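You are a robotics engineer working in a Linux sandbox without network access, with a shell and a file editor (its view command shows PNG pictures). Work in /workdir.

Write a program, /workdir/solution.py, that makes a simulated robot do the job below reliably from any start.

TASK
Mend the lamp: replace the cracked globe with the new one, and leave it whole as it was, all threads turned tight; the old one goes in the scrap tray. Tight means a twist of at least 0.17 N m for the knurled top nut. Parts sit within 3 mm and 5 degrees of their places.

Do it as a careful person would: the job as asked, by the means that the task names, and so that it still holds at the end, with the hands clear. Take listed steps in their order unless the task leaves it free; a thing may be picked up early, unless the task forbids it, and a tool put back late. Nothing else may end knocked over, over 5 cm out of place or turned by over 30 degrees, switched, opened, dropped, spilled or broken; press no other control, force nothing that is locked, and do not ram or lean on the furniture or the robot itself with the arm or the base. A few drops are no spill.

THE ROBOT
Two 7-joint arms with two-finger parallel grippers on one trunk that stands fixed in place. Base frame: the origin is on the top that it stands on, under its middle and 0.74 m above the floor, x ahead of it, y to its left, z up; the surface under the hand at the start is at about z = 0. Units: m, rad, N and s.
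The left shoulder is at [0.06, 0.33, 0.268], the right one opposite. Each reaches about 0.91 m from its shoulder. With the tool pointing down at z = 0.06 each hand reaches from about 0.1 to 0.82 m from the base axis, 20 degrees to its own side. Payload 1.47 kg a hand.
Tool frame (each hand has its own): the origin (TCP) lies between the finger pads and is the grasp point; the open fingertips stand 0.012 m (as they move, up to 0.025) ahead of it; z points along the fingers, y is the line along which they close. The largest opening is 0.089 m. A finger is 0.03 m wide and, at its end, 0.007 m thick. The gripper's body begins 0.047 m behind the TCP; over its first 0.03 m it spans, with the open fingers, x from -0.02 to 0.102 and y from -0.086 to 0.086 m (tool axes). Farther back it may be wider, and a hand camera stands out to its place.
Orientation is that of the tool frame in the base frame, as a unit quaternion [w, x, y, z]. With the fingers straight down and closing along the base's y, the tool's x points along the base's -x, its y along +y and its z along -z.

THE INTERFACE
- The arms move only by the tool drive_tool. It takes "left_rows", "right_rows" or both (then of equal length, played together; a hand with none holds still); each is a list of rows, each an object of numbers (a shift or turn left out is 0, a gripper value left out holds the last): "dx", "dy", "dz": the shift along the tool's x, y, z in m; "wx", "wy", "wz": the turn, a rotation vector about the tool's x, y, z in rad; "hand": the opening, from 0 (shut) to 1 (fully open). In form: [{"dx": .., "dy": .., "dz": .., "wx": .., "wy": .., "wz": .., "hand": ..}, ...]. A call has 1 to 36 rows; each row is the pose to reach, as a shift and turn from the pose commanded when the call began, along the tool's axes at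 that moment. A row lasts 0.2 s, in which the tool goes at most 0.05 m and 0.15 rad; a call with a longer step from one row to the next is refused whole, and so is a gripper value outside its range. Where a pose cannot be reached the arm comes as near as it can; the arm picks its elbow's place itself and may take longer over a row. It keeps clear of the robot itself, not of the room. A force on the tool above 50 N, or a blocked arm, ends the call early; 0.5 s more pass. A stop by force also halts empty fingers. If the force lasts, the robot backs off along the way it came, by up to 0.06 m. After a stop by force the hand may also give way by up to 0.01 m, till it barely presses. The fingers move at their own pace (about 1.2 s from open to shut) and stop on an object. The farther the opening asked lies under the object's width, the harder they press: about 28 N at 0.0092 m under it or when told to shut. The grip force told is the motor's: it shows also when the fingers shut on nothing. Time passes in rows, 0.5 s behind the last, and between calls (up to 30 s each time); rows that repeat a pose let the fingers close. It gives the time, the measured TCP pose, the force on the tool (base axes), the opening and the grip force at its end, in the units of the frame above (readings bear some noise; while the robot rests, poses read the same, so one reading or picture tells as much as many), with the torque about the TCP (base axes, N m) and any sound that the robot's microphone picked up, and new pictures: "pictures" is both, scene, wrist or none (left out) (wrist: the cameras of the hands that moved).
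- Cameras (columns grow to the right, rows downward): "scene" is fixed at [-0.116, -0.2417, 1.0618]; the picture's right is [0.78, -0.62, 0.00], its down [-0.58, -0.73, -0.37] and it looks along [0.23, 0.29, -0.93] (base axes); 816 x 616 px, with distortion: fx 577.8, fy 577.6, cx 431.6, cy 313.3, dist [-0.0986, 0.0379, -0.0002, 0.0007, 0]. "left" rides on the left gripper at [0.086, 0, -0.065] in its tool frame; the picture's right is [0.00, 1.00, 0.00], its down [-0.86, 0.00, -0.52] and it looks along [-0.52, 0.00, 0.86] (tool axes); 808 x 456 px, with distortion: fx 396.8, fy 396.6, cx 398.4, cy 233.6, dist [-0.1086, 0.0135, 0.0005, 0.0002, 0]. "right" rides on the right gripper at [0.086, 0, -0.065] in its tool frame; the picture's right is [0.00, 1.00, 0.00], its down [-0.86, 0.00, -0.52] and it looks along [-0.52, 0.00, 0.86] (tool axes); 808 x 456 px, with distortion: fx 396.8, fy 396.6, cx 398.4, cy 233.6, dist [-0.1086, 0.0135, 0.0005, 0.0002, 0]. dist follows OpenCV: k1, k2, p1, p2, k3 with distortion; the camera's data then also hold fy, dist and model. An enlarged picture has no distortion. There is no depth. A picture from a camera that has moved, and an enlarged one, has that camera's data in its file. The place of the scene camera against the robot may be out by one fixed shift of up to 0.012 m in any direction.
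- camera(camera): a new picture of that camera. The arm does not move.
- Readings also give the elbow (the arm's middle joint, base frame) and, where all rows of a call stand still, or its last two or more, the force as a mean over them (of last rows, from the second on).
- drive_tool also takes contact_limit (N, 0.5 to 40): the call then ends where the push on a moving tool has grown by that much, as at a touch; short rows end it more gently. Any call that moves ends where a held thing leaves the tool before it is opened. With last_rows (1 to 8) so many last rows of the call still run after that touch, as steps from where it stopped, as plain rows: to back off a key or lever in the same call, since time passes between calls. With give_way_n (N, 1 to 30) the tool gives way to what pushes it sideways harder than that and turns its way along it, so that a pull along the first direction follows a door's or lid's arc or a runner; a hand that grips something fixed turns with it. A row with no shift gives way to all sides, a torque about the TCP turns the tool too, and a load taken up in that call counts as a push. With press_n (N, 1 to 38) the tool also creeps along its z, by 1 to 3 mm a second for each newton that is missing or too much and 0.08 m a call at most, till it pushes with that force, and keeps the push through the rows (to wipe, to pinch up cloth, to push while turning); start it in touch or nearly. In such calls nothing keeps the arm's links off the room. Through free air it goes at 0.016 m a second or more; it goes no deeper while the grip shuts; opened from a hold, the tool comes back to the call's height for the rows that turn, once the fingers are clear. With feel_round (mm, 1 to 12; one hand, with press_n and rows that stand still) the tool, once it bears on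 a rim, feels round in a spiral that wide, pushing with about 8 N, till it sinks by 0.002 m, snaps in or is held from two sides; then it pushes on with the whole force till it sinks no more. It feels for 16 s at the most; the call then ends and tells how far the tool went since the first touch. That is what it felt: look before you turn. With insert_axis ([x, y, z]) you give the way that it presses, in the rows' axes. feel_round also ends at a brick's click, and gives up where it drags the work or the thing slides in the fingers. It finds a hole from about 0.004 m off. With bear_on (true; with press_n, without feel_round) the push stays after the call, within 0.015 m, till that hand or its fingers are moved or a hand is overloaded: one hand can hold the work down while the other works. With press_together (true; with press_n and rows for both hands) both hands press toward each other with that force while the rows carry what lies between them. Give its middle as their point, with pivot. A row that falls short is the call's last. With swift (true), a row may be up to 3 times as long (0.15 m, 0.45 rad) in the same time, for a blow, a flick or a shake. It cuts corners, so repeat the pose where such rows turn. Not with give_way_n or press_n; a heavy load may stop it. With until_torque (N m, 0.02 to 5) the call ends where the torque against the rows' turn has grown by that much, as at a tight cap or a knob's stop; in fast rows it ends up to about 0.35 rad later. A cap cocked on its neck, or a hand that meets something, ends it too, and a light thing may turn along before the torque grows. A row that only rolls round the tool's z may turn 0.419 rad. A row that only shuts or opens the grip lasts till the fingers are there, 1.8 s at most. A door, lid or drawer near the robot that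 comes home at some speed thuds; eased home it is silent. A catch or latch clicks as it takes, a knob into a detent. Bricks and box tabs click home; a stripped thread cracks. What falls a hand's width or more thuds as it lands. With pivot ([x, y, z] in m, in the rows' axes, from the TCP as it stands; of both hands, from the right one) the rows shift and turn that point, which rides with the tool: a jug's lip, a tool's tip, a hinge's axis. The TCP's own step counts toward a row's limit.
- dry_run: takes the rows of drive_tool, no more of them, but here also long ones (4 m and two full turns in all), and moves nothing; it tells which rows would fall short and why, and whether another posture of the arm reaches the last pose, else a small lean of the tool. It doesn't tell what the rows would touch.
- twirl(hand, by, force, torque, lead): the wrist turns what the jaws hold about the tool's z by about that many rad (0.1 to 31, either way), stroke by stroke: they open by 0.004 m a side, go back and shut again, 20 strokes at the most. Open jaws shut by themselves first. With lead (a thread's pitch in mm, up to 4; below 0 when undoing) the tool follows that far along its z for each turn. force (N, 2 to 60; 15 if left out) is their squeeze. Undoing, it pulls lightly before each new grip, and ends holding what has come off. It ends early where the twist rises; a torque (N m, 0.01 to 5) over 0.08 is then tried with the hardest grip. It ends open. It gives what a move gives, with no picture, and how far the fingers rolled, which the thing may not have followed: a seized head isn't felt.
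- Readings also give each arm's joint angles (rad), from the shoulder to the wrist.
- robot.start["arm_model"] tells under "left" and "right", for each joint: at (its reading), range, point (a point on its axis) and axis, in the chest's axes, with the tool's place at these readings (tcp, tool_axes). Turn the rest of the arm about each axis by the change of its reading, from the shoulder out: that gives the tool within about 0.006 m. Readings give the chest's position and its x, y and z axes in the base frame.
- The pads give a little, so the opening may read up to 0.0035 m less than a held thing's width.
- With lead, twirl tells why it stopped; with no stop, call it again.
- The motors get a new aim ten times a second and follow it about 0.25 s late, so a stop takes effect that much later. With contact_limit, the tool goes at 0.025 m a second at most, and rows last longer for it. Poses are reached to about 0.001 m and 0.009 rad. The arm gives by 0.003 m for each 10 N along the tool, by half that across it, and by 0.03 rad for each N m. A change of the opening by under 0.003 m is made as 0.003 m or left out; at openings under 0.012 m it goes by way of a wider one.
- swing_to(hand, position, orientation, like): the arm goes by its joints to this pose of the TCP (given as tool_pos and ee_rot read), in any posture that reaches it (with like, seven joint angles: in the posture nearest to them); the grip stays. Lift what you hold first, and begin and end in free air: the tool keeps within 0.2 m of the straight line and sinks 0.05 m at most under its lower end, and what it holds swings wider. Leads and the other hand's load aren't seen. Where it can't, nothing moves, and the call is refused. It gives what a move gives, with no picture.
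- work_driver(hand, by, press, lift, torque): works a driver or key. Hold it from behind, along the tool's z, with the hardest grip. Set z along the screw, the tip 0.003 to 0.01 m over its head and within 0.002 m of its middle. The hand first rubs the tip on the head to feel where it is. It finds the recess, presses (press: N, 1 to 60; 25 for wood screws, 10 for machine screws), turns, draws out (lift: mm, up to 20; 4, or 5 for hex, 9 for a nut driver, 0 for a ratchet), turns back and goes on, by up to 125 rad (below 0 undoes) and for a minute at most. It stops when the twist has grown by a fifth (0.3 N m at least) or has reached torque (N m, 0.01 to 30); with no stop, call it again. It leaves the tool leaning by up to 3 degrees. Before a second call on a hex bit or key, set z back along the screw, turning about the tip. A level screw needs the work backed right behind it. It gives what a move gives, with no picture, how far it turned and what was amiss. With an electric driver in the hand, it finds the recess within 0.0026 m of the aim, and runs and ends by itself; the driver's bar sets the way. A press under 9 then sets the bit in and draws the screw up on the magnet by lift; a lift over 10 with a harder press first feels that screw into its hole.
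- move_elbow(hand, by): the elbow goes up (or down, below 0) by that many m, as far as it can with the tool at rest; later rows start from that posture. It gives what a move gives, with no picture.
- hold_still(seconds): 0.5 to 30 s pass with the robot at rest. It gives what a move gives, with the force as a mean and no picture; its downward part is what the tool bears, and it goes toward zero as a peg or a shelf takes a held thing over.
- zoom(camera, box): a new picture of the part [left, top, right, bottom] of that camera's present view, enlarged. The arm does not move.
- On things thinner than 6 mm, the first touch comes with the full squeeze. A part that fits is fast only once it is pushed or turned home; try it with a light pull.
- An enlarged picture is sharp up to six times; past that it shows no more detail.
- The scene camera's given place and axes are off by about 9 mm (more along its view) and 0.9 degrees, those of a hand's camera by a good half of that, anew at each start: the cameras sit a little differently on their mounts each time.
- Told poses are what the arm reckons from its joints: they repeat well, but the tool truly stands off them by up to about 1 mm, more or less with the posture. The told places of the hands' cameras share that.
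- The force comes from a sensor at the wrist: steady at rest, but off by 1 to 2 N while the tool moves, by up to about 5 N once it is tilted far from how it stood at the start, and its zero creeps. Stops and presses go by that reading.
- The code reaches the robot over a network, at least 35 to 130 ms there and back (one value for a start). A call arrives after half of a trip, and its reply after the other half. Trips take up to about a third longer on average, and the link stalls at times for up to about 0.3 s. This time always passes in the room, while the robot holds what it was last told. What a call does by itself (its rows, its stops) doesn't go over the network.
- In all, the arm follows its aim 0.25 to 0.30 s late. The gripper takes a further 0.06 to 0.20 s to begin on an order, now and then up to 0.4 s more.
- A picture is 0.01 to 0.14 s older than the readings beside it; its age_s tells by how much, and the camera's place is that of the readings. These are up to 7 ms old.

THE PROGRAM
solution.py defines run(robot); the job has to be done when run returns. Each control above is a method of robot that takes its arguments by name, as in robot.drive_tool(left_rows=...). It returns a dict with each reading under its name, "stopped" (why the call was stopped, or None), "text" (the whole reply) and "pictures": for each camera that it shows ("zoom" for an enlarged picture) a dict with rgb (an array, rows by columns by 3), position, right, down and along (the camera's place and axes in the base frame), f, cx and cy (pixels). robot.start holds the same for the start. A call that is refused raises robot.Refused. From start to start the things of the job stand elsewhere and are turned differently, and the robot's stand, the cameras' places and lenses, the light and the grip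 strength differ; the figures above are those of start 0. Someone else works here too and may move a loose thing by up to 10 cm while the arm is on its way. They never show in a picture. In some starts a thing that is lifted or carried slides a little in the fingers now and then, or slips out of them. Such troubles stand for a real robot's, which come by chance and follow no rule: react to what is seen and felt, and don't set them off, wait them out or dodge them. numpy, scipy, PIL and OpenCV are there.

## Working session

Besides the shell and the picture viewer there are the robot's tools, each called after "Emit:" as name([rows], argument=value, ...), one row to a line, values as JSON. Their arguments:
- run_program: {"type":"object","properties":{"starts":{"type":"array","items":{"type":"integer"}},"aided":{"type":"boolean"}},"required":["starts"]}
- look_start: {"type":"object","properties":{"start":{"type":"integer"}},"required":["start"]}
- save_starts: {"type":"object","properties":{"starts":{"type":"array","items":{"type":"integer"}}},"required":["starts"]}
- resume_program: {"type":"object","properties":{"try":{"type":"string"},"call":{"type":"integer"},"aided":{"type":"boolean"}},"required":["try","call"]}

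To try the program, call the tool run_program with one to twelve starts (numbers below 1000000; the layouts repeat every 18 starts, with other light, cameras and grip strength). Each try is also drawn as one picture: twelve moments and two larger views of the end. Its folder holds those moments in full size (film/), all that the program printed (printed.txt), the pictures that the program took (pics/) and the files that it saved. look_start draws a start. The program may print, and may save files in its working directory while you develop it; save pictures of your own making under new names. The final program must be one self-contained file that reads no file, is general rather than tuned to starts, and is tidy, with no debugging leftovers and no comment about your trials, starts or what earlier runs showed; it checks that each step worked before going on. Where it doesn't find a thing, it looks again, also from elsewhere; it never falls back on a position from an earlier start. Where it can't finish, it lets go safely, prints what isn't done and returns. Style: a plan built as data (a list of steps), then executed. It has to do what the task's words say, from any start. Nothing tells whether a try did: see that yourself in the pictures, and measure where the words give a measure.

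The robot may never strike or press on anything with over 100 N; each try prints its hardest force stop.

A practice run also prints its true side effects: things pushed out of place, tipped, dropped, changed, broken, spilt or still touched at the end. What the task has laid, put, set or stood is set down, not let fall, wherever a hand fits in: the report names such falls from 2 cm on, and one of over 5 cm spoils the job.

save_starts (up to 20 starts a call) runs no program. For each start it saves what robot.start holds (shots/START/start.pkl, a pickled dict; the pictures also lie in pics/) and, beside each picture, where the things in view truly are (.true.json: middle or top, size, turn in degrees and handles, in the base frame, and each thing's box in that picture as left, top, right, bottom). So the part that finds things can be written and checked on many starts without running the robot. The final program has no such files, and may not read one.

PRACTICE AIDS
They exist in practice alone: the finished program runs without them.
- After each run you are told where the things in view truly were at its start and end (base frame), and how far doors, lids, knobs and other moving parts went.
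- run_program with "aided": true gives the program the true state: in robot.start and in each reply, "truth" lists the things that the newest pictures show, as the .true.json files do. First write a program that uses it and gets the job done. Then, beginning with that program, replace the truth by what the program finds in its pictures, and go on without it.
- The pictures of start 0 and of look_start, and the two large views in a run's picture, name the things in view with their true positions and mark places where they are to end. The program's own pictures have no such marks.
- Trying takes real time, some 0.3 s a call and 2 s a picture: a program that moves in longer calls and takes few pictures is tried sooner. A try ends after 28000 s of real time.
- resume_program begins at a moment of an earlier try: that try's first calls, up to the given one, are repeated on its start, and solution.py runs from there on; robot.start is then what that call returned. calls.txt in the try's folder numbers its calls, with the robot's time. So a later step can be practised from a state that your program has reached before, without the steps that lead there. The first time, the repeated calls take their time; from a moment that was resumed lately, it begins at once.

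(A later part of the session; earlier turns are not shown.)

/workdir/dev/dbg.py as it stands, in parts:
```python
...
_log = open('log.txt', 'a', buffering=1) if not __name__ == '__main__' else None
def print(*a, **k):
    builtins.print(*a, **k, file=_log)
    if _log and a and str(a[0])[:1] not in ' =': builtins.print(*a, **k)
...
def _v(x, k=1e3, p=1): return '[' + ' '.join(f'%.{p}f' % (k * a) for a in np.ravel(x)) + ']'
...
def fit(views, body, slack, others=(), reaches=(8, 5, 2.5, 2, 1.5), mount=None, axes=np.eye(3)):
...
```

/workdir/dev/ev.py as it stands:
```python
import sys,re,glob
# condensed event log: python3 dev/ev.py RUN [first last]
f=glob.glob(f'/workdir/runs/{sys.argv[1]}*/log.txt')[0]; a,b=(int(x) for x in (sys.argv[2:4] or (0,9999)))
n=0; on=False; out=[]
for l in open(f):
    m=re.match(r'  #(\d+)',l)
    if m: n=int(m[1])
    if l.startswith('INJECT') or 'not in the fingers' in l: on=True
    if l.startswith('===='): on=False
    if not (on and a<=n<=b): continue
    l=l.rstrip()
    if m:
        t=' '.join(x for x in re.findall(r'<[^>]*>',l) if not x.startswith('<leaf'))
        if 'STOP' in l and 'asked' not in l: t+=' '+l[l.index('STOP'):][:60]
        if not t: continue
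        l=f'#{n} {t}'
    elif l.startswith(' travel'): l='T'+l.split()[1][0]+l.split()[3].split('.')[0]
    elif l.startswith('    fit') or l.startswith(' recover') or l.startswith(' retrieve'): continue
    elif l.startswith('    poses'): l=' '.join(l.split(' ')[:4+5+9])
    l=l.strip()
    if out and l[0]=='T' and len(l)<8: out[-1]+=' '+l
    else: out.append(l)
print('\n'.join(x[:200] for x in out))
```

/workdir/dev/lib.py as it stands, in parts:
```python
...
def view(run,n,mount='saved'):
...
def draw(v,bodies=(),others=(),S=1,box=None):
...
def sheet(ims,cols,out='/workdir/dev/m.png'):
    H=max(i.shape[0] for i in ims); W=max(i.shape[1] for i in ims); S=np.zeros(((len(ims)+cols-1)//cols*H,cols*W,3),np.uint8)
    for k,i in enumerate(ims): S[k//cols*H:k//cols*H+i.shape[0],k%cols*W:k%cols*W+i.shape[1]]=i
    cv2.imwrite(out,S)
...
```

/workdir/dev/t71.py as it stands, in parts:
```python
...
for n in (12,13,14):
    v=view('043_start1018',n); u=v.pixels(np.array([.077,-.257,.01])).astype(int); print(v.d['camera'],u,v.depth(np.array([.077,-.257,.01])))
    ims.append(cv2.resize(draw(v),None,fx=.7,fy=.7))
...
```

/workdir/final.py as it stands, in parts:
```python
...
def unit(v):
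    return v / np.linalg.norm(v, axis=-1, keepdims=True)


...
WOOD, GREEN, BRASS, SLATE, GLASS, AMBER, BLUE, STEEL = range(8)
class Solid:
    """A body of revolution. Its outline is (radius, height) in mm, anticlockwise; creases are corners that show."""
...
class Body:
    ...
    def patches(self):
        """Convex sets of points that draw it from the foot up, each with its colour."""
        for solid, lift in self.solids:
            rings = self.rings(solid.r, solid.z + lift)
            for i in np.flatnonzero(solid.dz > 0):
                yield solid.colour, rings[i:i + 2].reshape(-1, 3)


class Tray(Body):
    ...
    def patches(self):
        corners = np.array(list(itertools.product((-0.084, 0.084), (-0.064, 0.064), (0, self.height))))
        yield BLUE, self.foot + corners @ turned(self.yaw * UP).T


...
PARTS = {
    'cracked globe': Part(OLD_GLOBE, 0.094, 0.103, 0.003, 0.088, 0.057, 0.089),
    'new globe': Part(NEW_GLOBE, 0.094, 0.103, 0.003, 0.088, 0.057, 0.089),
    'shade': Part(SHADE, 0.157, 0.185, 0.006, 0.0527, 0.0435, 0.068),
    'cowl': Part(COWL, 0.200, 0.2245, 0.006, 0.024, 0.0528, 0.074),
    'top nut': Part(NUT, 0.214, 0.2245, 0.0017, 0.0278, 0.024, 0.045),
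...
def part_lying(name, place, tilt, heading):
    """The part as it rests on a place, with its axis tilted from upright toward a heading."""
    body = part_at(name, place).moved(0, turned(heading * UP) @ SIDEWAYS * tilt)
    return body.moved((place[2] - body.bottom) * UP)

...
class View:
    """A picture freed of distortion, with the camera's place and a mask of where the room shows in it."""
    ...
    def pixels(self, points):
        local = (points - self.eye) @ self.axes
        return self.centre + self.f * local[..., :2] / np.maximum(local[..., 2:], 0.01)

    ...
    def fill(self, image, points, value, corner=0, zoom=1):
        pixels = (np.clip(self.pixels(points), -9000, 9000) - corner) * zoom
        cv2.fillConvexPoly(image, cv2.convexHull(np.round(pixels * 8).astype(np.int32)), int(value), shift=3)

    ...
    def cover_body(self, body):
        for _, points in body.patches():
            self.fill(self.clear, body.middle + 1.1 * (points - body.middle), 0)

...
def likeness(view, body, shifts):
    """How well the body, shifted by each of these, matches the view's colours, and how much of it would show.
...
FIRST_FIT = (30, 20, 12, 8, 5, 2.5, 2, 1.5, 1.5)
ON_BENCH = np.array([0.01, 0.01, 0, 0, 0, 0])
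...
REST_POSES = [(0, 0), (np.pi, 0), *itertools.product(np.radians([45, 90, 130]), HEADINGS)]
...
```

```bash
cd /workdir && grep -n -A14 "^  #172 " runs/045_start73/log.txt | cut -c1-330; python3 dev/ev.py 045_start85 | cut -c1-170 | head -70
```

```text
217:  #172 t311 l rows6 wz0.00  p[132.8 -135.0 63.5] e[0.0 0.0 0.2] r[1 1 -2] w23.1/28 F[-0.9 0.8 0.0] T-0.12 q[1.14 0.62 0.73 2.06 -1.31 1.49 2.64] <nut [152 -135 52] y-86 t89>
218-  #173 t317 l rows25 wz0.00 {'contact': 3} p[185.9 -134.9 26.8] e[-6.7 0.1 5.3] r[1 1 -2] w23.1/28 F[-0.6 0.5 0.4] T-0.08 q[1.06 0.69 0.67 2.08 -1.44 1.41 2.66] STOP stopped in row 24 (left hand): the force on the tool changed by as much as was asked; the commanded pose now lies on the row's line, as far along as t <nut [205
219-  #174 t318 l rows1 wz0.00  p[185.0 -135.2 26.7] e[-7.6 -0.2 -0.1] r[-1 1 -1] w39.4/0 F[-0.9 0.6 0.4] T-0.08 q[1.07 0.69 0.67 2.08 -1.44 1.41 2.66] <nut [204 -134 12] y-89 t90>
220-  #175 t319 l rows4 wz-0.00  p[128.1 -135.3 67.0] e[-7.1 -0.3 0.1] r[1 1 0] w39.4/0 F[-1.2 1.2 0.2] T-0.16 q[1.14 0.62 0.75 2.06 -1.31 1.50 2.64]
221-unscrew the top nut and set it aside: the left arm fell short
222- recover
223-  #176 t321 l rows4 wz0.00  p[70.1 -135.0 107.3] e[-0.6 0.4 0.2] r[-2 0 -1] w39.4/0 F[-0.7 0.8 0.3] T-0.11 q[1.23 0.59 0.81 1.99 -1.19 1.61 2.62]
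224-  #177 t322 l rows6 wz0.00  p[69.9 -134.8 245.3] e[-0.8 0.6 -94.7] r[-1 0 -3] w39.4/0 F[-0.9 1.1 0.3] T-0.14 q[1.12 0.31 0.94 1.93 -1.03 1.70 2.35] left hand out of reach, approached as far as the arm can: row 4 (row 4: the arm would meet the other arm; short by 0.017 m and 0.0 rad)
225- retrieve top nut bench
226- locate top nut
227- travel right cost 4.1
228-unscrew the top nut and set it aside: the left arm cannot make way
229- recover
230-  #178 t330 l rows3 wz0.00  p[70.0 -134.8 245.0] e[0.1 0.0 -95.0] r[-0 -2 -0] w39.4/0 F[-0.9 0.8 0.2] T-0.11 q[1.12 0.31 0.94 1.93 -1.03 1.70 2.35] left hand out of reach, approached as far as the arm can: row 1 (row 1: the arm would meet the other arm; short by 0.032 m and 0.0 rad)
231- retrieve top nut bench
INJECT drop of top nut near [318 -167 335]
#176 <nut [330 -13 10] y144 t0>
unscrew the top nut and set it aside: the top nut is not in the fingers
locate top nut Tl3 Tl24 Tr57
search lamp v[13] 0.15: 0.80[224 -302] 0.14[182 -353] 0.12[140 -170]
calibrate right lamp
unscrew the top nut and set it aside: the right camera is set
locate top nut Tr2 Tr3 Tl43
search nut v[16, 17, 18] 0.15: 0.75[322 -18] 0.72[325 -25] 0.64[335 -25] Tl0 Tl18 Tr21
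search nut v[19, 20, 21] 0.15: 0.81[330 -14] 0.76[330 -20] 0.72[324 -20]
poses nut v[19, 20, 21] 0.52@[330 -15 10]t0h-142 0.49@[331 -12 10]t130h119 0.47@[332 -15 8]t127h25
take left cost 12.9 top nut Tl12
#213 <nut [330 -14 321] y144 t0>
set_aside Tl4
#214 <nut [185 -16 321] y127 t0>
#216 <nut [185 -15 99] y127 t0>
#217 <nut [185 -16 14] y127 t0>
#218 <nut [185 -16 10] y128 t0>
INJECT drop of shade near [219 -300 293]
#243 <shade [219 -299 179] y90 t0>
set the shade aside: the shade is not in the fingers
search lamp v[30] 0.15: 0.13[190 -422] 0.12[82 -311] 0.11[178 -368]
hunt lamp
search lamp v[31, 32, 33] 0.75: 0.16[207 -291] 0.13[111 -297] 0.13[177 -261] Tr38
search lamp v[34, 35, 36, 37, 38] 0.75: 0.14[219 -297] 0.12[111 -303] Tr2
search lamp v[39, 40, 41, 42, 43] 0.75: 0.15[219 -297] Tr17
search lamp v[44, 45, 46, 47, 48] 0.75: 0.28[219 -297] 0.17[87 -279] Tr1
search lamp v[49, 50, 51, 52, 53] 0.75: 0.20[219 -297] 0.10[207 -429] Tl4
search lamp v[54, 55, 56, 57, 58] 0.75: 0.16[213 -303] Tr30
locate shade
hunt shade
search shade v[59, 60, 61] 0.2: 0.44[267 -361] 0.38[248 -358] 0.36[171 -265] Tl14 Tl36
set the shade aside: the right arm cannot make way
locate shade Tl9 Tl39
set the shade aside: the right arm cannot make way
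locate shade Tl9 Tl40
set the shade aside: the right arm cannot make way
locate shade Tl9 Tr48
search shade v[65, 66] 0.15: 0.27[242 -353] 0.25[203 -401] 0.22[217 -395] Tr32 Tr19
set the shade aside: no clear way was found
locate shade Tr18 Tr39
set the shade aside: no clear way was found
locate shade Tr18 Tr41 Tl88
search shade v[69, 70, 71] 0.15: 0.37[270 -334] 0.31[158 -343] 0.30[189 -352] Tr14 Tr2 Tr45
search shade v[72, 73, 74] 0.15: 0.28[283 -269] 0.27[268 -288] 0.26[311 -290] Tr1 Tr1 Tl27
search shade v[75, 76, 77] 0.15: 0.31[291 -328] 0.29[285 -328] 0.27[288 -331] Tr13 Tr14 Tl49
search shade v[78, 79, 80] 0.15: 0.34[268 -353] 0.31[268 -356] 0.27[253 -348] Tr4 Tr14 Tr48
search shade v[81, 82, 83] 0.15: 0.24[258 -292] 0.23[302 -247] 0.22[297 -298] Tl2 Tr3 Tr29
search shade v[84, 85, 86] 0.15: 0.38[286 -341] 0.34[289 -347] 0.33[271 -333] Tr0 Tr2 Tr55
search shade v[87, 88, 89] 0.15: 0.35[185 -214] 0.27[210 -247] 0.27[225 -199] Tr3 Tl12 Tr71
search shade v[90, 91, 92] 0.15: 0.34[163 -249] 0.32[166 -248] 0.30[172 -263]
set the shade aside: the shade was not found
locate shade Tl1 Tl22 Tl84
search shade v[93, 94, 95] 0.15: 0.40[186 -391] 0.32[144 -280] 0.31[180 -382] Tr25 Tr43 Tl51
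search shade v[96, 97, 98] 0.15: 0.36[286 -345] 0.34[295 -341] 0.34[277 -338] Tr14 Tr5 Tr43
search shade v[99, 100, 101] 0.15: 0.32[258 -226] 0.27[264 -355] 0.27[291 -331] Tl1 Tr17 Tl17
search shade v[102, 103, 104] 0.15: 0.17[187 -279] 0.17[157 -279] 0.11[185 -278]
hunt shade
search shade v[105, 106, 107] 0.2: 0.42[126 -247] 0.35[135 -247] 0.31[117 -253] Tl4 Tl27 Tr53
search shade v[108, 109, 110] 0.15: 0.32[139 -290] 0.31[151 -269] 0.27[176 -263] Tl15 Tl43
search shade v[111, 112] 0.15:
hunt shade
search shade v[113, 114, 115] 0.2: 0.43[189 -265] 0.40[240 -142] 0.35[177 -265] Tl0
set the shade aside: the right arm cannot make way
locate shade Tl2 Tr3 Tl27
search shade v[116, 117, 118] 0.15: 0.43[124 -279] 0.30[119 -278] 0.26[133 -278] Tl12 Tl28 Tr50
search shade v[119, 120, 121] 0.15: 0.27[149 -259] 0.26[251 -277] 0.26[165 -298]
poses shade v[119, 120, 121] 0.18@[168 -227 32]t134h147 0.16@[180 -227 32]t134h56 0.14@[150 -249 59]t90h-150
hunt shade
search shade v[122, 123, 124] 0.2: 0.46[186 -259] 0.46[177 -259] 0.44[152 -250]
```

```bash
cd /workdir && grep -n -B12 -A8 "right arm cannot make way" runs/045_start85/log.txt | cut -c1-260 | head -60; ls runs/045_start85/*.pkl | grep state
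```

```text
417- retrieve shade bench
418- locate shade
419-  #294 camera {'camera': 'scene'}
420-  #295 camera {'camera': 'left'}
421-  #296 camera {'camera': 'right'}
422- hunt shade 
423-    search shade v[59, 60, 61] 0.2: 0.44[267 -361] 0.38[248 -358] 0.36[171 -265]
424- travel left cost 14.3
425-  #297 t530 r swing  p[291.4 -172.3 400.0] e[0.6 -0.1 0.0] r[-2 -4 -1] w88.7/0 F[-0.1 1.1 0.0] T-0.03 q[0.62 -0.63 -0.01 2.10 -0.01 1.67 -2.29]
426-  #298 t532 l swing  p[92.2 -139.7 290.5] e[-0.1 -0.1 0.5] r[1 -3 -0] w67.7/0 F[0.8 -0.5 0.2] T0.01 q[1.30 -0.03 0.20 1.89 0.00 1.28 -2.69] like[1.50 -0.03 -0.00 1.89 -0.00 1.28 -2.69]
427-  #299 zoom {'camera': 'left', 'box': [269, 138, 539, 318]}
428- travel left cost 36.5
429:set the shade aside: the right arm cannot make way
430- recover
431-  #300 t540 l rows2 wz0.00  p[92.1 -139.0 340.1] e[-0.2 0.6 0.1] r[2 -4 2] w67.7/0 F[0.4 -0.2 -0.3] T0.00 q[1.29 -0.03 0.21 1.75 0.00 1.42 -2.69]
432- retrieve shade bench
433- locate shade
434- travel left cost 9.4
435-  #301 t542 l swing  p[91.9 -139.5 289.9] e[-0.4 0.1 -0.1] r[2 -1 2] w67.7/0 F[0.4 0.0 -0.2] T0.00 q[1.29 -0.03 0.21 1.89 0.00 1.28 -2.69] like[1.50 -0.03 -0.00 1.89 -0.00 1.28 -2.69]
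436-  #302 zoom {'camera': 'left', 'box': [269, 138, 539, 318]}
437- travel left cost 39.8
438:set the shade aside: the right arm cannot make way
439- recover
440-  #303 t550 l rows2 wz0.00  p[92.6 -139.7 340.3] e[0.3 -0.1 0.3] r[2 -1 2] w67.7/0 F[0.3 -0.1 0.3] T0.02 q[1.28 -0.03 0.22 1.75 0.01 1.42 -2.69]
441- retrieve shade bench
442- locate shade
443- travel left cost 9.5
444-  #304 t551 l swing  p[92.6 -139.7 289.6] e[0.3 -0.1 -0.4] r[2 -1 2] w67.7/0 F[0.3 0.1 0.1] T0.01 q[1.27 -0.03 0.23 1.89 0.01 1.28 -2.69] like[1.50 -0.03 -0.00 1.89 -0.00 1.28 -2.69]
445-  #305 zoom {'camera': 'left', 'box': [269, 138, 539, 318]}
446- travel left cost 40.2
447:set the shade aside: the right arm cannot make way
448- recover
449-  #306 t559 l rows2 wz0.00  p[92.4 -139.7 339.7] e[0.1 -0.1 -0.3] r[2 -1 2] w67.7/0 F[0.4 0.3 0.0] T0.00 q[1.26 -0.03 0.24 1.75 0.01 1.42 -2.69]
450- retrieve shade bench
451- locate shade
452- travel left cost 9.5
453-  #307 t560 l swing  p[92.1 -139.8 290.7] e[-0.2 -0.2 0.7] r[2 -1 2] w67.7/0 F[0.1 0.0 0.2] T0.00 q[1.26 -0.02 0.24 1.89 0.01 1.28 -2.69] like[1.50 -0.03 -0.00 1.89 -0.00 1.28 -2.69]
454-  #308 zoom {'camera': 'left', 'box': [269, 138, 539, 318]}
455- travel right cost 48.7
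--
667-  #447 t806 l swing  p[222.2 -172.6 371.9] e[-0.5 0.5 -0.9] r[-1 1 -2] w67.7/0 F[0.1 0.0 -0.3] T-0.01 q[1.07 0.05 0.20 1.62 -0.02 1.32 2.11] like[0.85 0.05 0.43 1.61 -0.04 1.32 2.12]
668-  #448 t808 l swing  p[120.5 -35.7 328.1] e[0.0 0.1 0.2] r[0 0 1] w67.7/0 F[0.1 -0.3 0.0] T0.01 q[0.99 -0.35 0.44 2.06 -0.04 1.45 1.52]
669-  #449 t812 l swing  p[122.4 34.0 399.9] e[0.7 -0.9 -0.1] r[2 -2 -1] w67.7/0 F[0.2 -0.2 -0.2] T0.01 q[1.44 -0.55 -0.05 2.05 -0.03 1.65 -1.52]
670-  #450 t815 l swing  p[50.4 -184.2 289.9] e[0.1 0.4 -0.1] r[-1 -2 -2] w67.7/0 F[0.0 0.0 0.0] T0.01 q[1.55 0.12 0.04 1.72 -0.01 1.30 -2.07]
671-  #451 zoom {'camera': 'left', 'box': [269, 138, 539, 318]}
672-    search shade v[111, 112] 0.15:
673-  #452 camera {'camera': 'scene'}
674-  #453 camera {'camera': 'left'}
675-  #454 camera {'camera': 'right'}
676- hunt shade 
677-    search shade v[113, 114, 115] 0.2: 0.43[189 -265] 0.40[240 -142] 0.35[177 -265]
678- travel left cost 0.8
679:set the shade aside: the right arm cannot make way
680- recover
681-  #455 t826 l rows2 wz-0.00  p[51.0 -184.1 339.7] e[0.7 0.5 -0.3] r[-1 -2 -2] w67.7/0 F[0.2 -0.1 0.0] T0.00 q[1.54 0.13 0.05 1.57 -0.01 1.45 -2.07]
682- retrieve shade bench
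683- locate shade
684- travel left cost 2.6
685-  #456 t829 l swing  p[129.6 -78.1 290.4] e[-0.2 -0.0 0.4] r[-0 -0 -2] w67.7/0 F[0.0 -0.6 0.1] T0.00 q[2.09 -0.27 -0.61 2.09 -0.16 1.28 -2.12] like[2.17 -0.29 -0.68 2.09 -0.19 1.28 -2.10]
686-  #457 zoom {'camera': 'left', 'box': [269, 138, 539, 318]}
runs/045_start85/state_1_call24.pkl
runs/045_start85/state_2_call61.pkl
runs/045_start85/state_3_call220.pkl
runs/045_start85/state_4_call235.pkl
```

```bash
cd /workdir && cat dev/t78.py; python3 dev/t78.py
```

```text
exec(open('/workdir/dev/lib.py').read())
ims=[]
for run,ns,p in (('045_start72',(11,12,13,14,15,16),(.201,-.056,.012)),('045_start73',(11,12,13),(.283,-.122,.01)),('045_start84',(11,12,13),(.221,.063,.01)),('045_start81',(11,12,13,14,15,16),None),('045_start85',(19,20,21),(.33,-.013,.01))):
    for n in ns:
        v=view(run,n); P=np.array(p if p else v.d['truth']['nut'][0]); u=v.pixels(P).astype(int); u=np.clip(u,50,[810,430])
        ims.append(draw(v,S=3,box=(u[0]-50,u[1]-50,u[0]+50,u[1]+50)))
sheet(ims,6)
```

View /workdir/dev/m.png

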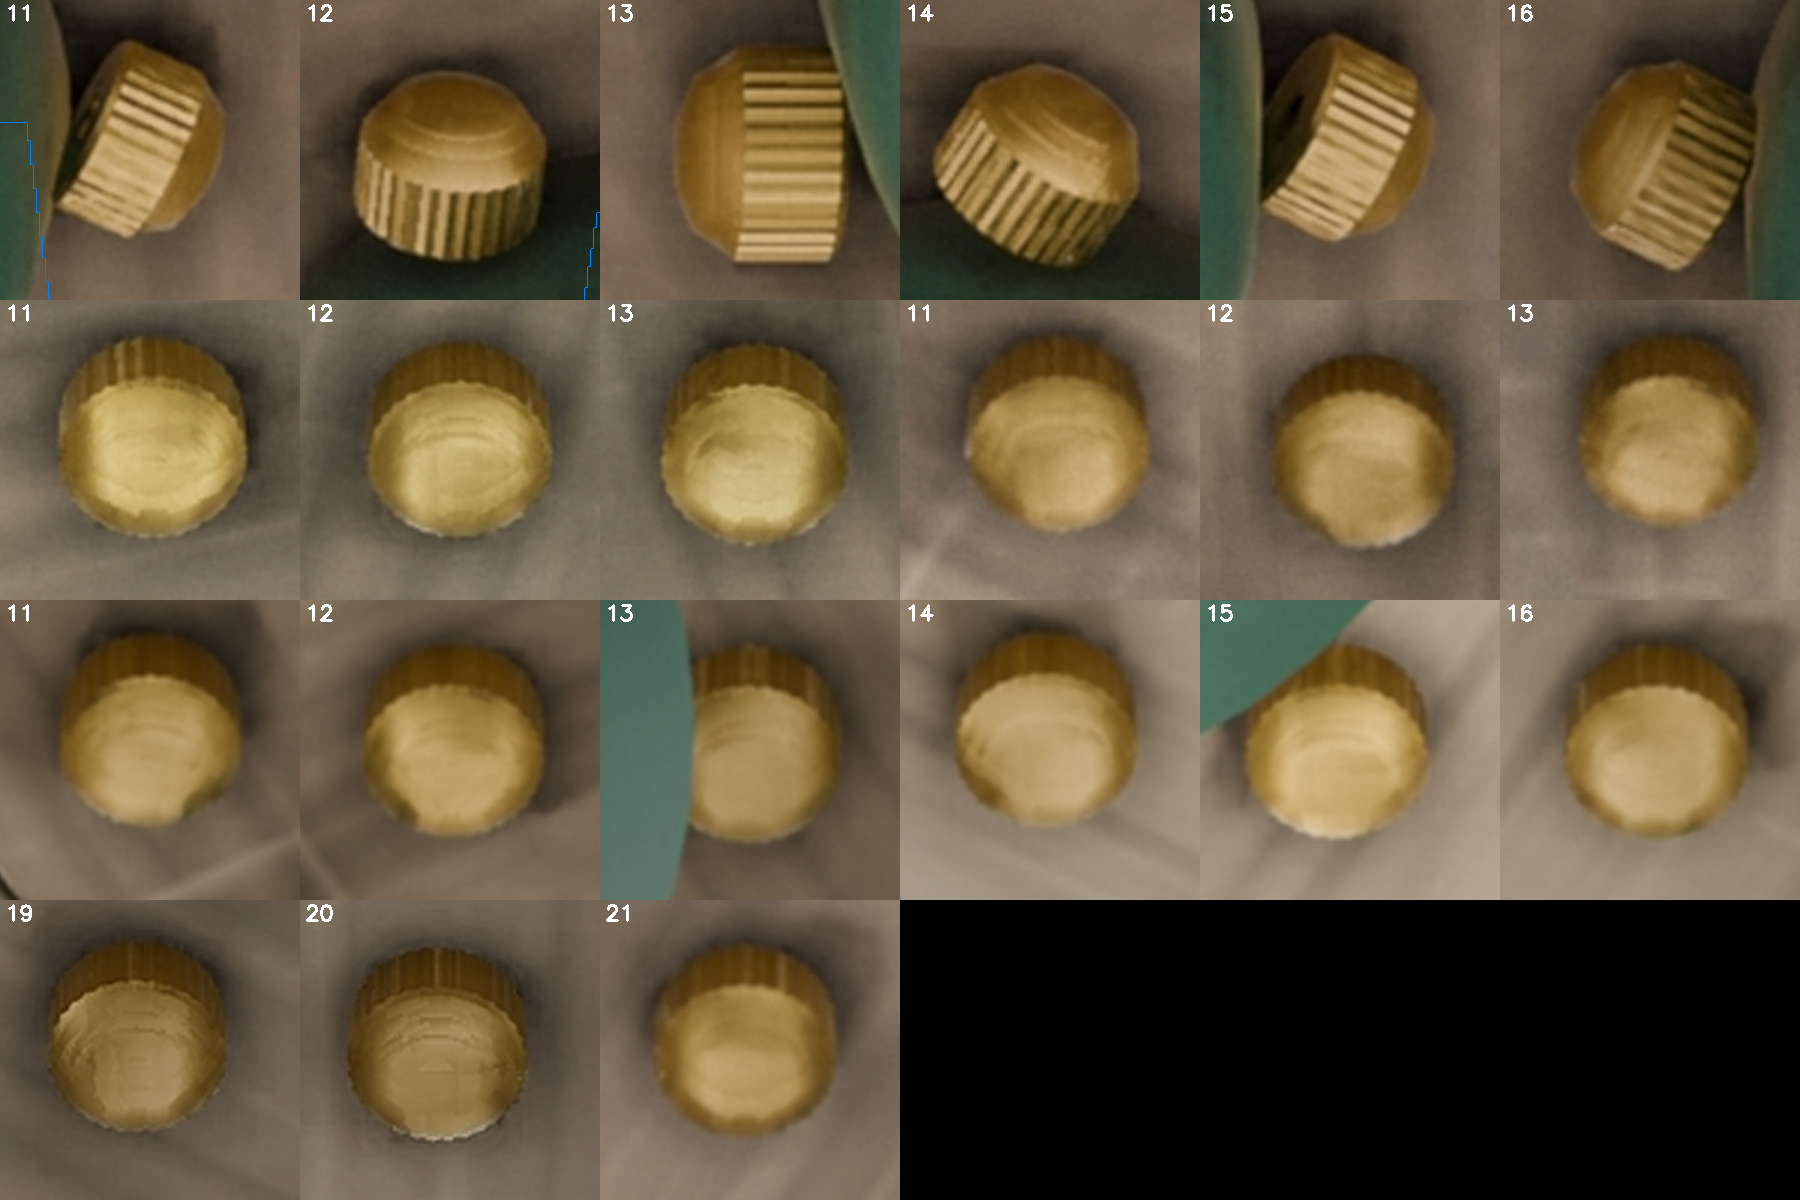

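```bash
cd /workdir && cat > dev/t80.py <<'EOF'
exec(open('/workdir/dev/lib.py').read())
import time
cases=[('045_start72',(11,12,13),(.201,-.056)),('045_start72',(14,15,16),(.201,-.056)),('045_start73',(11,12,13),(.283,-.122)),('045_start84',(11,12,13),(.221,.063)),('045_start81',(11,12,13),None),('045_start81',(14,15,16),None),('045_start85',(19,20,21),(.33,-.013))]
def test(outline,creases,slack,reaches,poses):
    NUT=Solid(BRASS,outline,creases); PARTS['top nut']=PARTS['top nut']._replace(solid=NUT)
    for run,ns,p in cases:
        vs=[view(run,n) for n in ns]; P=np.r_[p if p else vs[0].d['truth']['nut'][0][:2],0]
        for v in vs: v.cover_body(v.lamp)
        R=[fit(vs,part_lying('top nut',P+[.002,-.001,0],*pose),slack,(),reaches) for pose in poses]
        best={}
        for (b,_,f),pose in zip(R,poses):
            k=round(np.degrees(pose[0]))
            if f>best.get(k,(0,))[0]: best[k]=(f,b)
        print(run,ns,*[f'{k}:{f:.2f}@z{b.bottom*1e3:.1f}t{np.degrees(np.arccos(np.clip(b.axis[2],-1,1))):.0f}h{np.degrees(np.arctan2(b.axis[1],b.axis[0])):.0f}' for k,(f,b) in sorted(best.items(),key=lambda x:-x[1][0])])
if __name__=='__main__':
    old=[(0,0),(11,0),(12,1),(12.05,11.7),(7.1,18.8),(0,18.8)]
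    new=[(0,0),(11.5,0),(12,.5),(12,12),(9.2,15.8),(5,18.3),(0,19)]
    for o in (old,new):
      for slack in ([.01,.01,.0003,.05,.05,.3],):
        t=time.time(); print(o,slack); test(o,(3,),slack,FIRST_FIT,REST_POSES); print(time.time()-t)
EOF
sed -i 's/^def print(\*a, \*\*k):/def print(*a, **k):/' dev/dbg.py; python3 dev/t80.py
```

```text
[(0, 0), (11, 0), (12, 1), (12.05, 11.7), (7.1, 18.8), (0, 18.8)] [0.01, 0.01, 0.0003, 0.05, 0.05, 0.3]
045_start72 (11, 12, 13) 180:0.80@z-0.1t180h140 130:0.67@z-0.0t130h-119 90:0.66@z-0.0t90h-85 45:0.56@z-0.0t45h145 0:0.49@z-0.1t0h6
045_start72 (14, 15, 16) 180:0.75@z-0.0t180h17 130:0.74@z-0.1t130h67 90:0.65@z-0.0t90h-26 45:0.59@z-0.0t45h178 0:0.45@z-0.0t0h-64
045_start73 (11, 12, 13) 0:0.87@z-0.0t0h-172 180:0.50@z-0.0t180h-126 130:0.44@z-0.0t130h176 90:0.40@z-0.0t90h160 45:0.35@z-0.0t45h95
045_start84 (11, 12, 13) 0:0.63@z-0.2t1h45 130:0.44@z-0.0t130h31 180:0.43@z-0.1t180h-63 90:0.41@z-0.0t90h37 45:0.40@z-0.0t45h160
045_start81 (11, 12, 13) 0:0.69@z-0.1t0h-75 180:0.48@z-0.0t180h-3 130:0.40@z-0.0t130h92 90:0.40@z-0.0t90h171 45:0.32@z-0.0t45h5
045_start81 (14, 15, 16) 0:0.75@z-0.1t1h166 130:0.51@z-0.1t129h116 180:0.48@z0.0t180h-114 90:0.37@z-0.1t89h-28 45:0.34@z-0.0t45h118
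045_start85 (19, 20, 21) 130:0.50@z-0.0t130h-166 180:0.47@z-0.1t180h-138 0:0.47@z-0.1t1h65 90:0.38@z-0.0t90h120 45:0.36@z-0.0t45h-125
12.573056697845459
[(0, 0), (11.5, 0), (12, 0.5), (12, 12), (9.2, 15.8), (5, 18.3), (0, 19)] [0.01, 0.01, 0.0003, 0.05, 0.05, 0.3]
045_start72 (11, 12, 13) 90:0.85@z-0.1t90h-30 180:0.75@z-0.0t180h177 130:0.69@z-0.0t130h-111 45:0.65@z-0.0t44h53 0:0.46@z-0.1t0h26
045_start72 (14, 15, 16) 90:0.88@z-0.1t90h-31 45:0.66@z-0.1t45h-4 130:0.65@z-0.1t129h124 180:0.59@z-0.0t180h27 0:0.42@z-0.1t0h17
045_start73 (11, 12, 13) 0:0.80@z-0.0t0h95 180:0.48@z0.0t180h-159 130:0.45@z-0.0t130h153 90:0.43@z-0.0t90h-128 45:0.36@z-0.1t45h59
045_start84 (11, 12, 13) 0:0.65@z-0.2t1h50 90:0.46@z0.0t90h137 130:0.45@z-0.0t130h-34 45:0.43@z-0.0t45h93 180:0.41@z0.0t180h-49
045_start81 (11, 12, 13) 0:0.64@z-0.2t1h-48 130:0.44@z0.0t131h-26 180:0.43@z-0.0t180h4 90:0.43@z-0.0t90h65 45:0.37@z-0.1t45h-2
045_start81 (14, 15, 16) 0:0.65@z-0.2t1h126 130:0.46@z-0.0t130h116 90:0.45@z-0.0t90h33 180:0.42@z0.0t180h-163 45:0.36@z-0.0t45h-30
045_start85 (19, 20, 21) 130:0.48@z-0.0t129h-175 0:0.45@z-0.2t1h37 90:0.44@z-0.1t90h63 180:0.39@z-0.0t180h-157 45:0.37@z-0.0t44h-128
12.785233974456787
```

```bash
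cd /workdir && cat > dev/t81.py <<'EOF'
exec(open('/workdir/dev/t80.py').read().split("if __name__=='__main__'")[0])
new=[(0,0),(11.5,0),(12,.5),(12,12),(9.2,15.8),(5,18.3),(0,19)]
NUT=Solid(BRASS,new,(3,)); PARTS['top nut']=PARTS['top nut']._replace(solid=NUT)
ims=[]
for run,ns,p in cases:
    vs=[view(run,n) for n in ns]; P=np.r_[p if p else vs[0].d['truth']['nut'][0][:2],0]
    for v in vs:
        v.cover_body(v.lamp)
        b,_,f=fit([v],part_lying('top nut',P,*((np.pi/2,-.53) if '72' in run else (0,0))),[.01,.01,0,0,0,0],(),FIRST_FIT)
        print(run,v.number,v.d['camera'],_v(b.foot),'%.2f'%f,_v(v.d['mount']))
        u=np.clip(v.pixels(b.middle).astype(int),50,[810,430]); ims.append(draw(v,[b],S=3,box=(u[0]-50,u[1]-50,u[0]+50,u[1]+50)))
sheet(ims,6)
EOF
python3 dev/t81.py
```

```text
045_start72 11 left [192.5 -50.2 12.0] 0.84 [-1.6 3.2 16.3 -0.6 -4.0 -2.0]
045_start72 12 left [192.9 -50.5 12.0] 0.44 [-1.6 3.2 16.3 -0.6 -4.0 -2.0]
045_start72 13 left [192.9 -50.7 12.0] 0.80 [-1.6 3.2 16.3 -0.6 -4.0 -2.0]
045_start72 14 left [193.0 -50.2 12.0] 0.72 [-1.6 3.2 16.3 -0.6 -4.0 -2.0]
045_start72 15 left [192.6 -50.4 12.0] 0.94 [-1.6 3.2 16.3 -0.6 -4.0 -2.0]
045_start72 16 left [192.5 -50.9 12.0] 0.84 [-1.6 3.2 16.3 -0.6 -4.0 -2.0]
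045_start73 11 right [283.5 -122.0 0.0] 0.95 [-4.1 1.5 10.1 2.7 -0.5 -0.7]
045_start73 12 right [283.4 -121.3 0.0] 0.71 [-4.1 1.5 10.1 2.7 -0.5 -0.7]
045_start73 13 right [282.4 -121.6 0.0] 0.77 [-4.1 1.5 10.1 2.7 -0.5 -0.7]
045_start84 11 right [220.0 63.2 0.0] 0.90 [-1.0 -4.8 -3.3 -1.8 0.4 -0.1]
045_start84 12 right [222.4 60.9 0.0] 0.79 [-1.0 -4.8 -3.3 -1.8 0.4 -0.1]
045_start84 13 right [218.7 61.6 -0.0] 0.81 [-1.0 -4.8 -3.3 -1.8 0.4 -0.1]
045_start81 11 left [425.6 186.4 0.0] 0.87 [2.6 -6.7 1.3 -4.2 -0.4 -1.1]
045_start81 12 left [425.4 188.2 0.0] 0.69 [2.6 -6.7 1.3 -4.2 -0.4 -1.1]
045_start81 13 left [425.0 187.1 0.0] 0.79 [2.6 -6.7 1.3 -4.2 -0.4 -1.1]
045_start81 14 left [529.2 193.6 -0.0] 0.68 [2.6 -6.7 1.3 -4.2 -0.4 -1.1]
045_start81 15 left [528.7 193.5 0.0] 0.81 [2.6 -6.7 1.3 -4.2 -0.4 -1.1]
045_start81 16 left [529.1 195.4 0.0] 0.74 [2.6 -6.7 1.3 -4.2 -0.4 -1.1]
045_start85 19 left [330.5 -15.1 0.0] 0.94 [2.8 2.0 -6.4 -7.6 3.2 1.3]
045_start85 20 left [328.1 -13.3 0.0] 0.89 [2.8 2.0 -6.4 -7.6 3.2 1.3]
045_start85 21 right [330.8 -12.0 0.0] 0.94 [-0.6 1.8 3.2 -5.3 1.2 0.7]
```

View /workdir/dev/m.png

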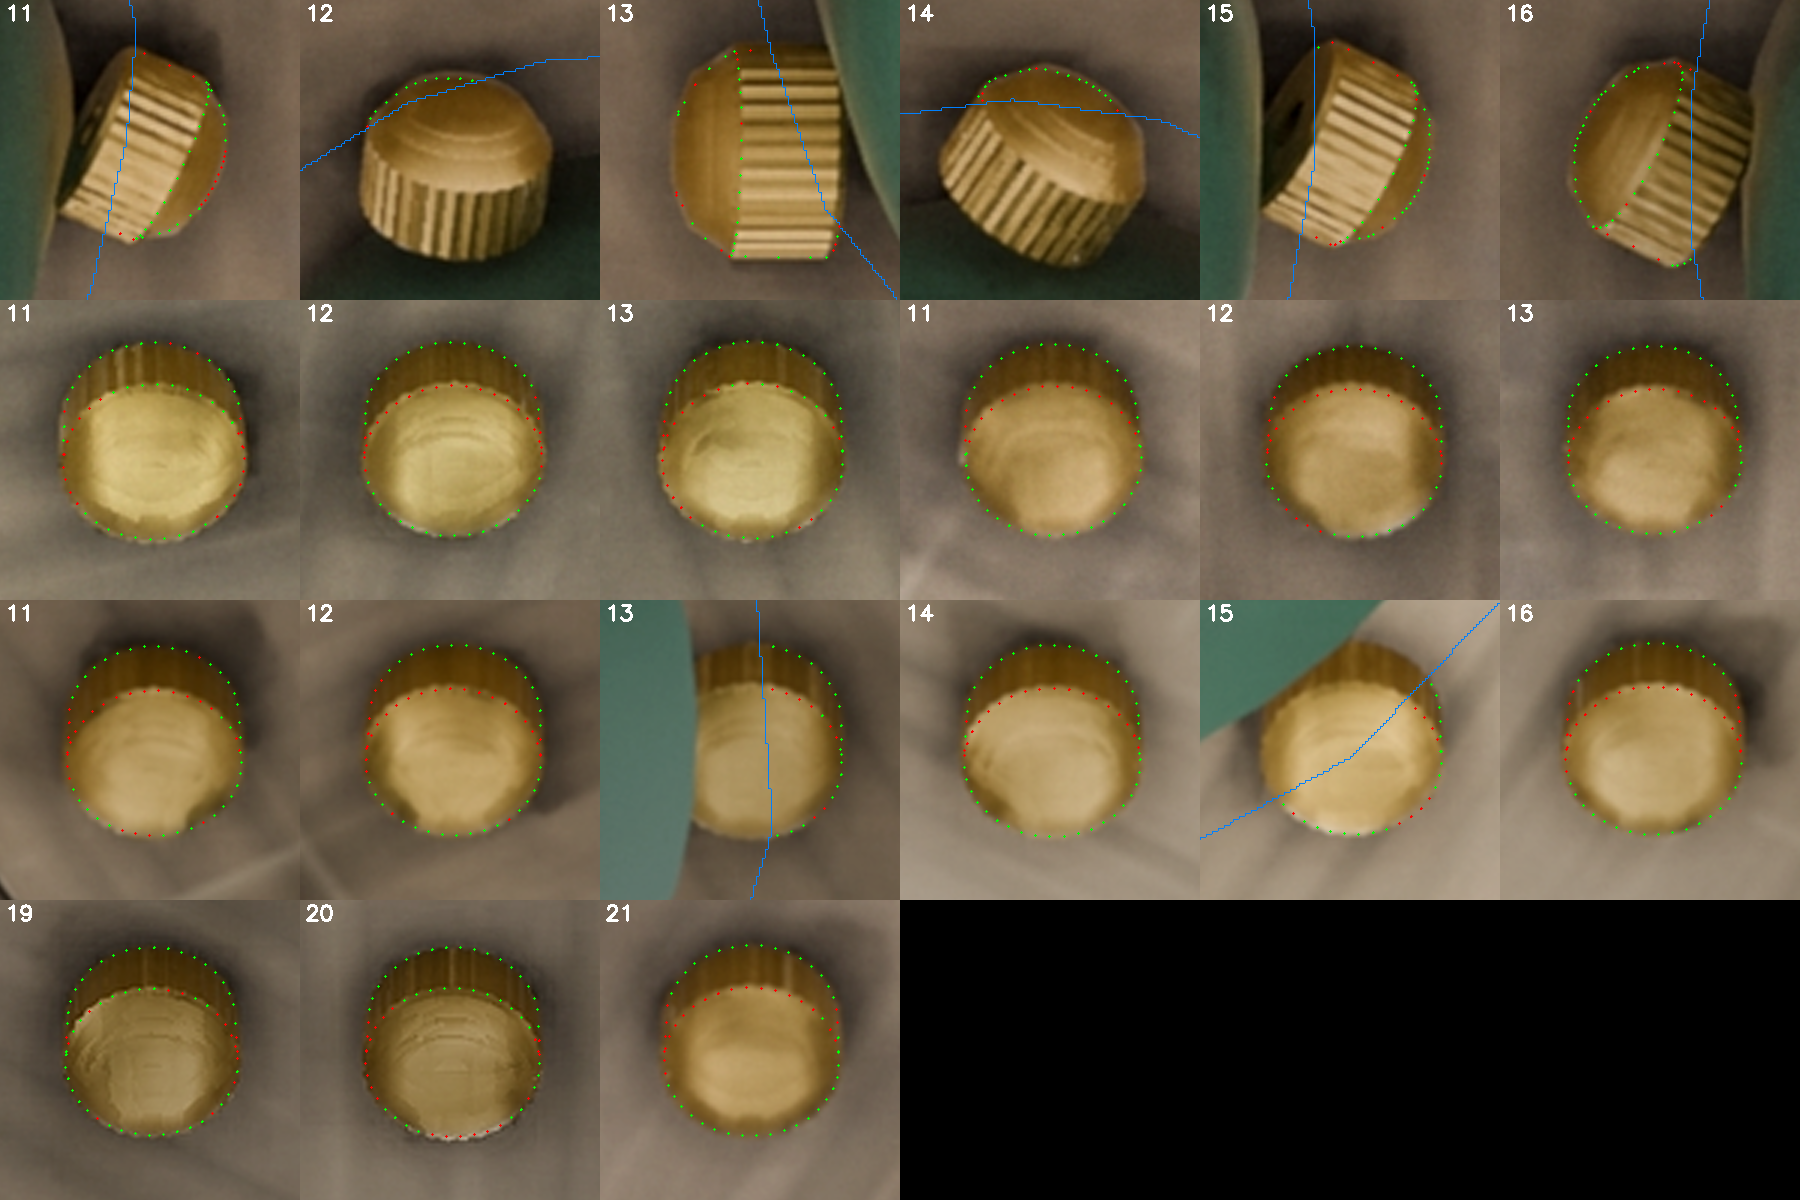

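```bash
cd /workdir && cat > dev/t82.py <<'EOF'
exec(open('/workdir/dev/t80.py').read().split("if __name__=='__main__'")[0])
def cover_body(self, body):
    for _, points in body.patches():
        self.fill(self.clear, points + 0.005 * unit(points - body.middle), 0)
View.cover_body=cover_body
cases.append(('043_start1018',(13,),None))
def pose_fit(views,body):
    body,_,f0=fit(views,body,[.01,.01,.0003,.05,.05,.3],(),FIRST_FIT[:5])
    R=[fit([v],body,ON_BENCH/3,(),FIRST_FIT[4:]) for v in views]
    sp=np.array([b.middle for b,_,_ in R]); sp=np.linalg.norm(sp-sp.mean(0),axis=1).mean()
    return body,np.mean([f for *_,f in R]),sp,f0
def test2(outline,creases):
    NUT=Solid(BRASS,outline,creases); PARTS['top nut']=PARTS['top nut']._replace(solid=NUT)
    for run,ns,p in cases:
        vs=[view(run,n) for n in ns]; P=np.r_[p if p else vs[0].d['truth']['nut'][0][:2],0]
        for v in vs: v.cover_body(v.lamp)
        R=[pose_fit(vs,part_lying('top nut',P+[.002,-.001,0],*pose)) for pose in REST_POSES]
        best={}
        for (b,f,sp,f0),pose in zip(R,REST_POSES):
            k=round(np.degrees(pose[0]))
            if f-100*sp>best.get(k,(-9,))[0]: best[k]=(f-100*sp,b,f,sp,f0)
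        print(run,ns,*[f'{k}:{s:.2f}({f:.2f},{sp*1e3:.1f})h{np.degrees(np.arctan2(b.axis[1],b.axis[0])):.0f}' for k,(s,b,f,sp,f0) in sorted(best.items(),key=lambda x:-x[1][0])])
if __name__=='__main__':
    test2([(0,8),(3,8),(3,0),(11.7,0),(12.1,.4),(12.1,11.5),(9.2,15.8),(5,18.3),(0,19)],(2,3,5))
    test2([(0,0),(3,0),(12,0),(12.1,11.5),(9.2,15.8),(5,18.3),(0,19)],(1,2,3))
EOF
python3 dev/t82.py; python3 dev/ev.py 043_start1018 | head -8 | cut -c1-200
```

```text
045_start72 (11, 12, 13) 45:0.64(0.72,0.7)h78 90:0.58(0.66,0.7)h30 130:0.54(0.64,1.0)h-109 180:0.52(0.58,0.6)h128 0:0.33(0.49,1.6)h-28
045_start72 (14, 15, 16) 90:0.71(0.75,0.4)h-29 45:0.62(0.71,0.9)h-20 180:0.54(0.60,0.6)h129 130:0.52(0.61,0.9)h-146 0:0.40(0.54,1.4)h-69
045_start73 (11, 12, 13) 0:0.84(0.89,0.6)h59 130:0.42(0.44,0.2)h-36 90:0.36(0.45,0.8)h133 180:0.33(0.52,1.9)h157 45:0.30(0.54,2.4)h153
045_start84 (11, 12, 13) 0:0.73(0.90,1.8)h-161 90:0.35(0.46,1.1)h-6 130:0.33(0.44,1.1)h-78 45:0.31(0.50,1.9)h0 180:0.23(0.44,2.1)h-143
045_start81 (11, 12, 13) 0:0.84(0.91,0.7)h-65 90:0.35(0.42,0.7)h158 130:0.32(0.43,1.1)h-72 45:0.31(0.45,1.3)h-33 180:0.25(0.46,2.1)h-28
045_start81 (14, 15, 16) 0:0.80(0.90,1.0)h-116 90:0.40(0.44,0.4)h-149 45:0.34(0.60,2.6)h-59 130:0.32(0.42,1.0)h133 180:0.16(0.45,2.9)h60
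045_start85 (19, 20, 21) 0:0.77(0.95,1.8)h-109 90:0.38(0.48,0.9)h-54 130:0.38(0.45,0.7)h178 45:0.30(0.42,1.3)h-155 180:0.23(0.50,2.7)h-20
043_start1018 (13,) 180:0.86(0.86,0.0)h-92 45:0.84(0.84,0.0)h-124 0:0.75(0.75,0.0)h57 90:0.68(0.68,0.0)h113 130:0.65(0.65,0.0)h-38
045_start72 (11, 12, 13) 45:0.58(0.66,0.8)h79 90:0.56(0.63,0.6)h30 180:0.51(0.59,0.8)h114 130:0.51(0.58,0.8)h108 0:0.39(0.55,1.6)h-37
045_start72 (14, 15, 16) 90:0.71(0.75,0.4)h-29 45:0.60(0.69,0.9)h-21 130:0.51(0.57,0.7)h-102 180:0.48(0.55,0.7)h151 0:0.39(0.53,1.4)h-52
045_start73 (11, 12, 13) 0:0.84(0.90,0.6)h51 180:0.34(0.54,2.0)h123 130:0.32(0.39,0.7)h6 90:0.32(0.40,0.8)h134 45:0.29(0.54,2.5)h151
045_start84 (11, 12, 13) 0:0.67(0.85,1.8)h-178 90:0.35(0.47,1.2)h-6 130:0.34(0.43,0.9)h-101 45:0.33(0.50,1.7)h90 180:0.25(0.48,2.2)h15
045_start81 (11, 12, 13) 0:0.80(0.87,0.7)h-65 90:0.33(0.44,1.0)h-68 45:0.32(0.45,1.3)h-34 130:0.31(0.42,1.1)h-72 180:0.19(0.35,1.6)h162
045_start81 (14, 15, 16) 0:0.82(0.92,1.0)h-106 90:0.30(0.59,2.9)h-70 45:0.30(0.56,2.6)h115 180:0.28(0.35,0.7)h82 130:0.27(0.38,1.2)h-127
045_start85 (19, 20, 21) 0:0.77(0.95,1.8)h-102 90:0.38(0.46,0.8)h-53 130:0.34(0.40,0.7)h-161 45:0.31(0.39,0.8)h31 180:0.27(0.38,1.1)h146
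043_start1018 (13,) 45:0.77(0.77,0.0)h-141 180:0.72(0.72,0.0)h-104 0:0.71(0.71,0.0)h57 130:0.68(0.68,0.0)h-119 90:0.64(0.64,0.0)h111
unscrew the top nut and set it aside: the top nut is not in the fingers
#151 <new [123 -193 40] y176 t0> <nut [77 -257 10] y10 t180>
hunt top nut
search nut v[12, 13, 14] 0.75: 0.60[405 141] 0.43[69 -261] 0.15[345 297]
take left cost 1076.3 top nut Tl1076
unscrew the top nut and set it aside: the place is out of reach
take left cost 1076.3 top nut Tl1076
unscrew the top nut and set it aside: the place is out of reach
```

```bash
cd /workdir && cat > dev/t83.py <<'EOF'
exec(open('/workdir/dev/t82.py').read().split("if __name__=='__main__'")[0])
def pose_fit(views,body,others):
    body,_,f0=fit(views,body,[.01,.01,.0003,.05,.05,.3],others,FIRST_FIT)
    R=[fit([v],body,ON_BENCH/3,others,FIRST_FIT[4:8]) for v in views]
    sp=np.array([b.middle for b,_,_ in R]); sp=np.linalg.norm(sp-sp.mean(0),axis=1).mean()
    lk=np.mean([likeness(v,b,np.zeros((1,3)))[0][0] for v,(b,_,_) in zip(views,R)])
    return body,np.mean([f for *_,f in R]),sp,lk
def test2(outline,creases,mask):
    NUT=Solid(BRASS,outline,creases); PARTS['top nut']=PARTS['top nut']._replace(solid=NUT)
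    for run,ns,p in cases[:3]+cases[-2:]:
        vs=[view(run,n) for n in ns]; P=np.r_[p if p else vs[0].d['truth']['nut'][0][:2],0]
        if mask:
            for v in vs: v.cover_body(v.lamp)
        t=time.time()
        R=[pose_fit(vs,part_lying('top nut',P+[.002,-.001,0],*pose),[] if mask else [vs[0].lamp]) for pose in REST_POSES]
        best={}
        for (b,f,sp,f0),pose in zip(R,REST_POSES):
            k=round(np.degrees(pose[0]))
            if f-100*sp>best.get(k,(-9,))[0]: best[k]=(f-100*sp,b,f,sp,f0)
        print(run,ns,*[f'{k}:{s:.2f}({f:.2f},{sp*1e3:.1f},L{f0:.2f})h{np.degrees(np.arctan2(b.axis[1],b.axis[0])):.0f}' for k,(s,b,f,sp,f0) in sorted(best.items(),key=lambda x:-x[1][0])],'%.0fs'%(time.time()-t))
if __name__=='__main__':
  for mask in (0,1):
    test2([(0,8),(3,8),(3,0),(11.7,0),(12.1,.4),(12.1,11.5),(9.2,15.8),(5,18.3),(0,19)],(2,3,5),mask)
EOF
python3 dev/t83.py
```

```text
Traceback (most recent call last):
  File "/workdir/dev/t83.py", line 1, in <module>
    exec(open('/workdir/dev/t82.py').read().split("if __name__=='__main__'")[0])
    ~~~~^^^^^^^^^^^^^^^^^^^^^^^^^^^^^^^^^^^^^^^^^^^^^^^^^^^^^^^^^^^^^^^^^^^^^^^^
  File "<string>", line 1
    exec(open('/workdir/dev/t80.py').read().split("
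                                                  ^
SyntaxError: unterminated string literal (detected at line 1)
```

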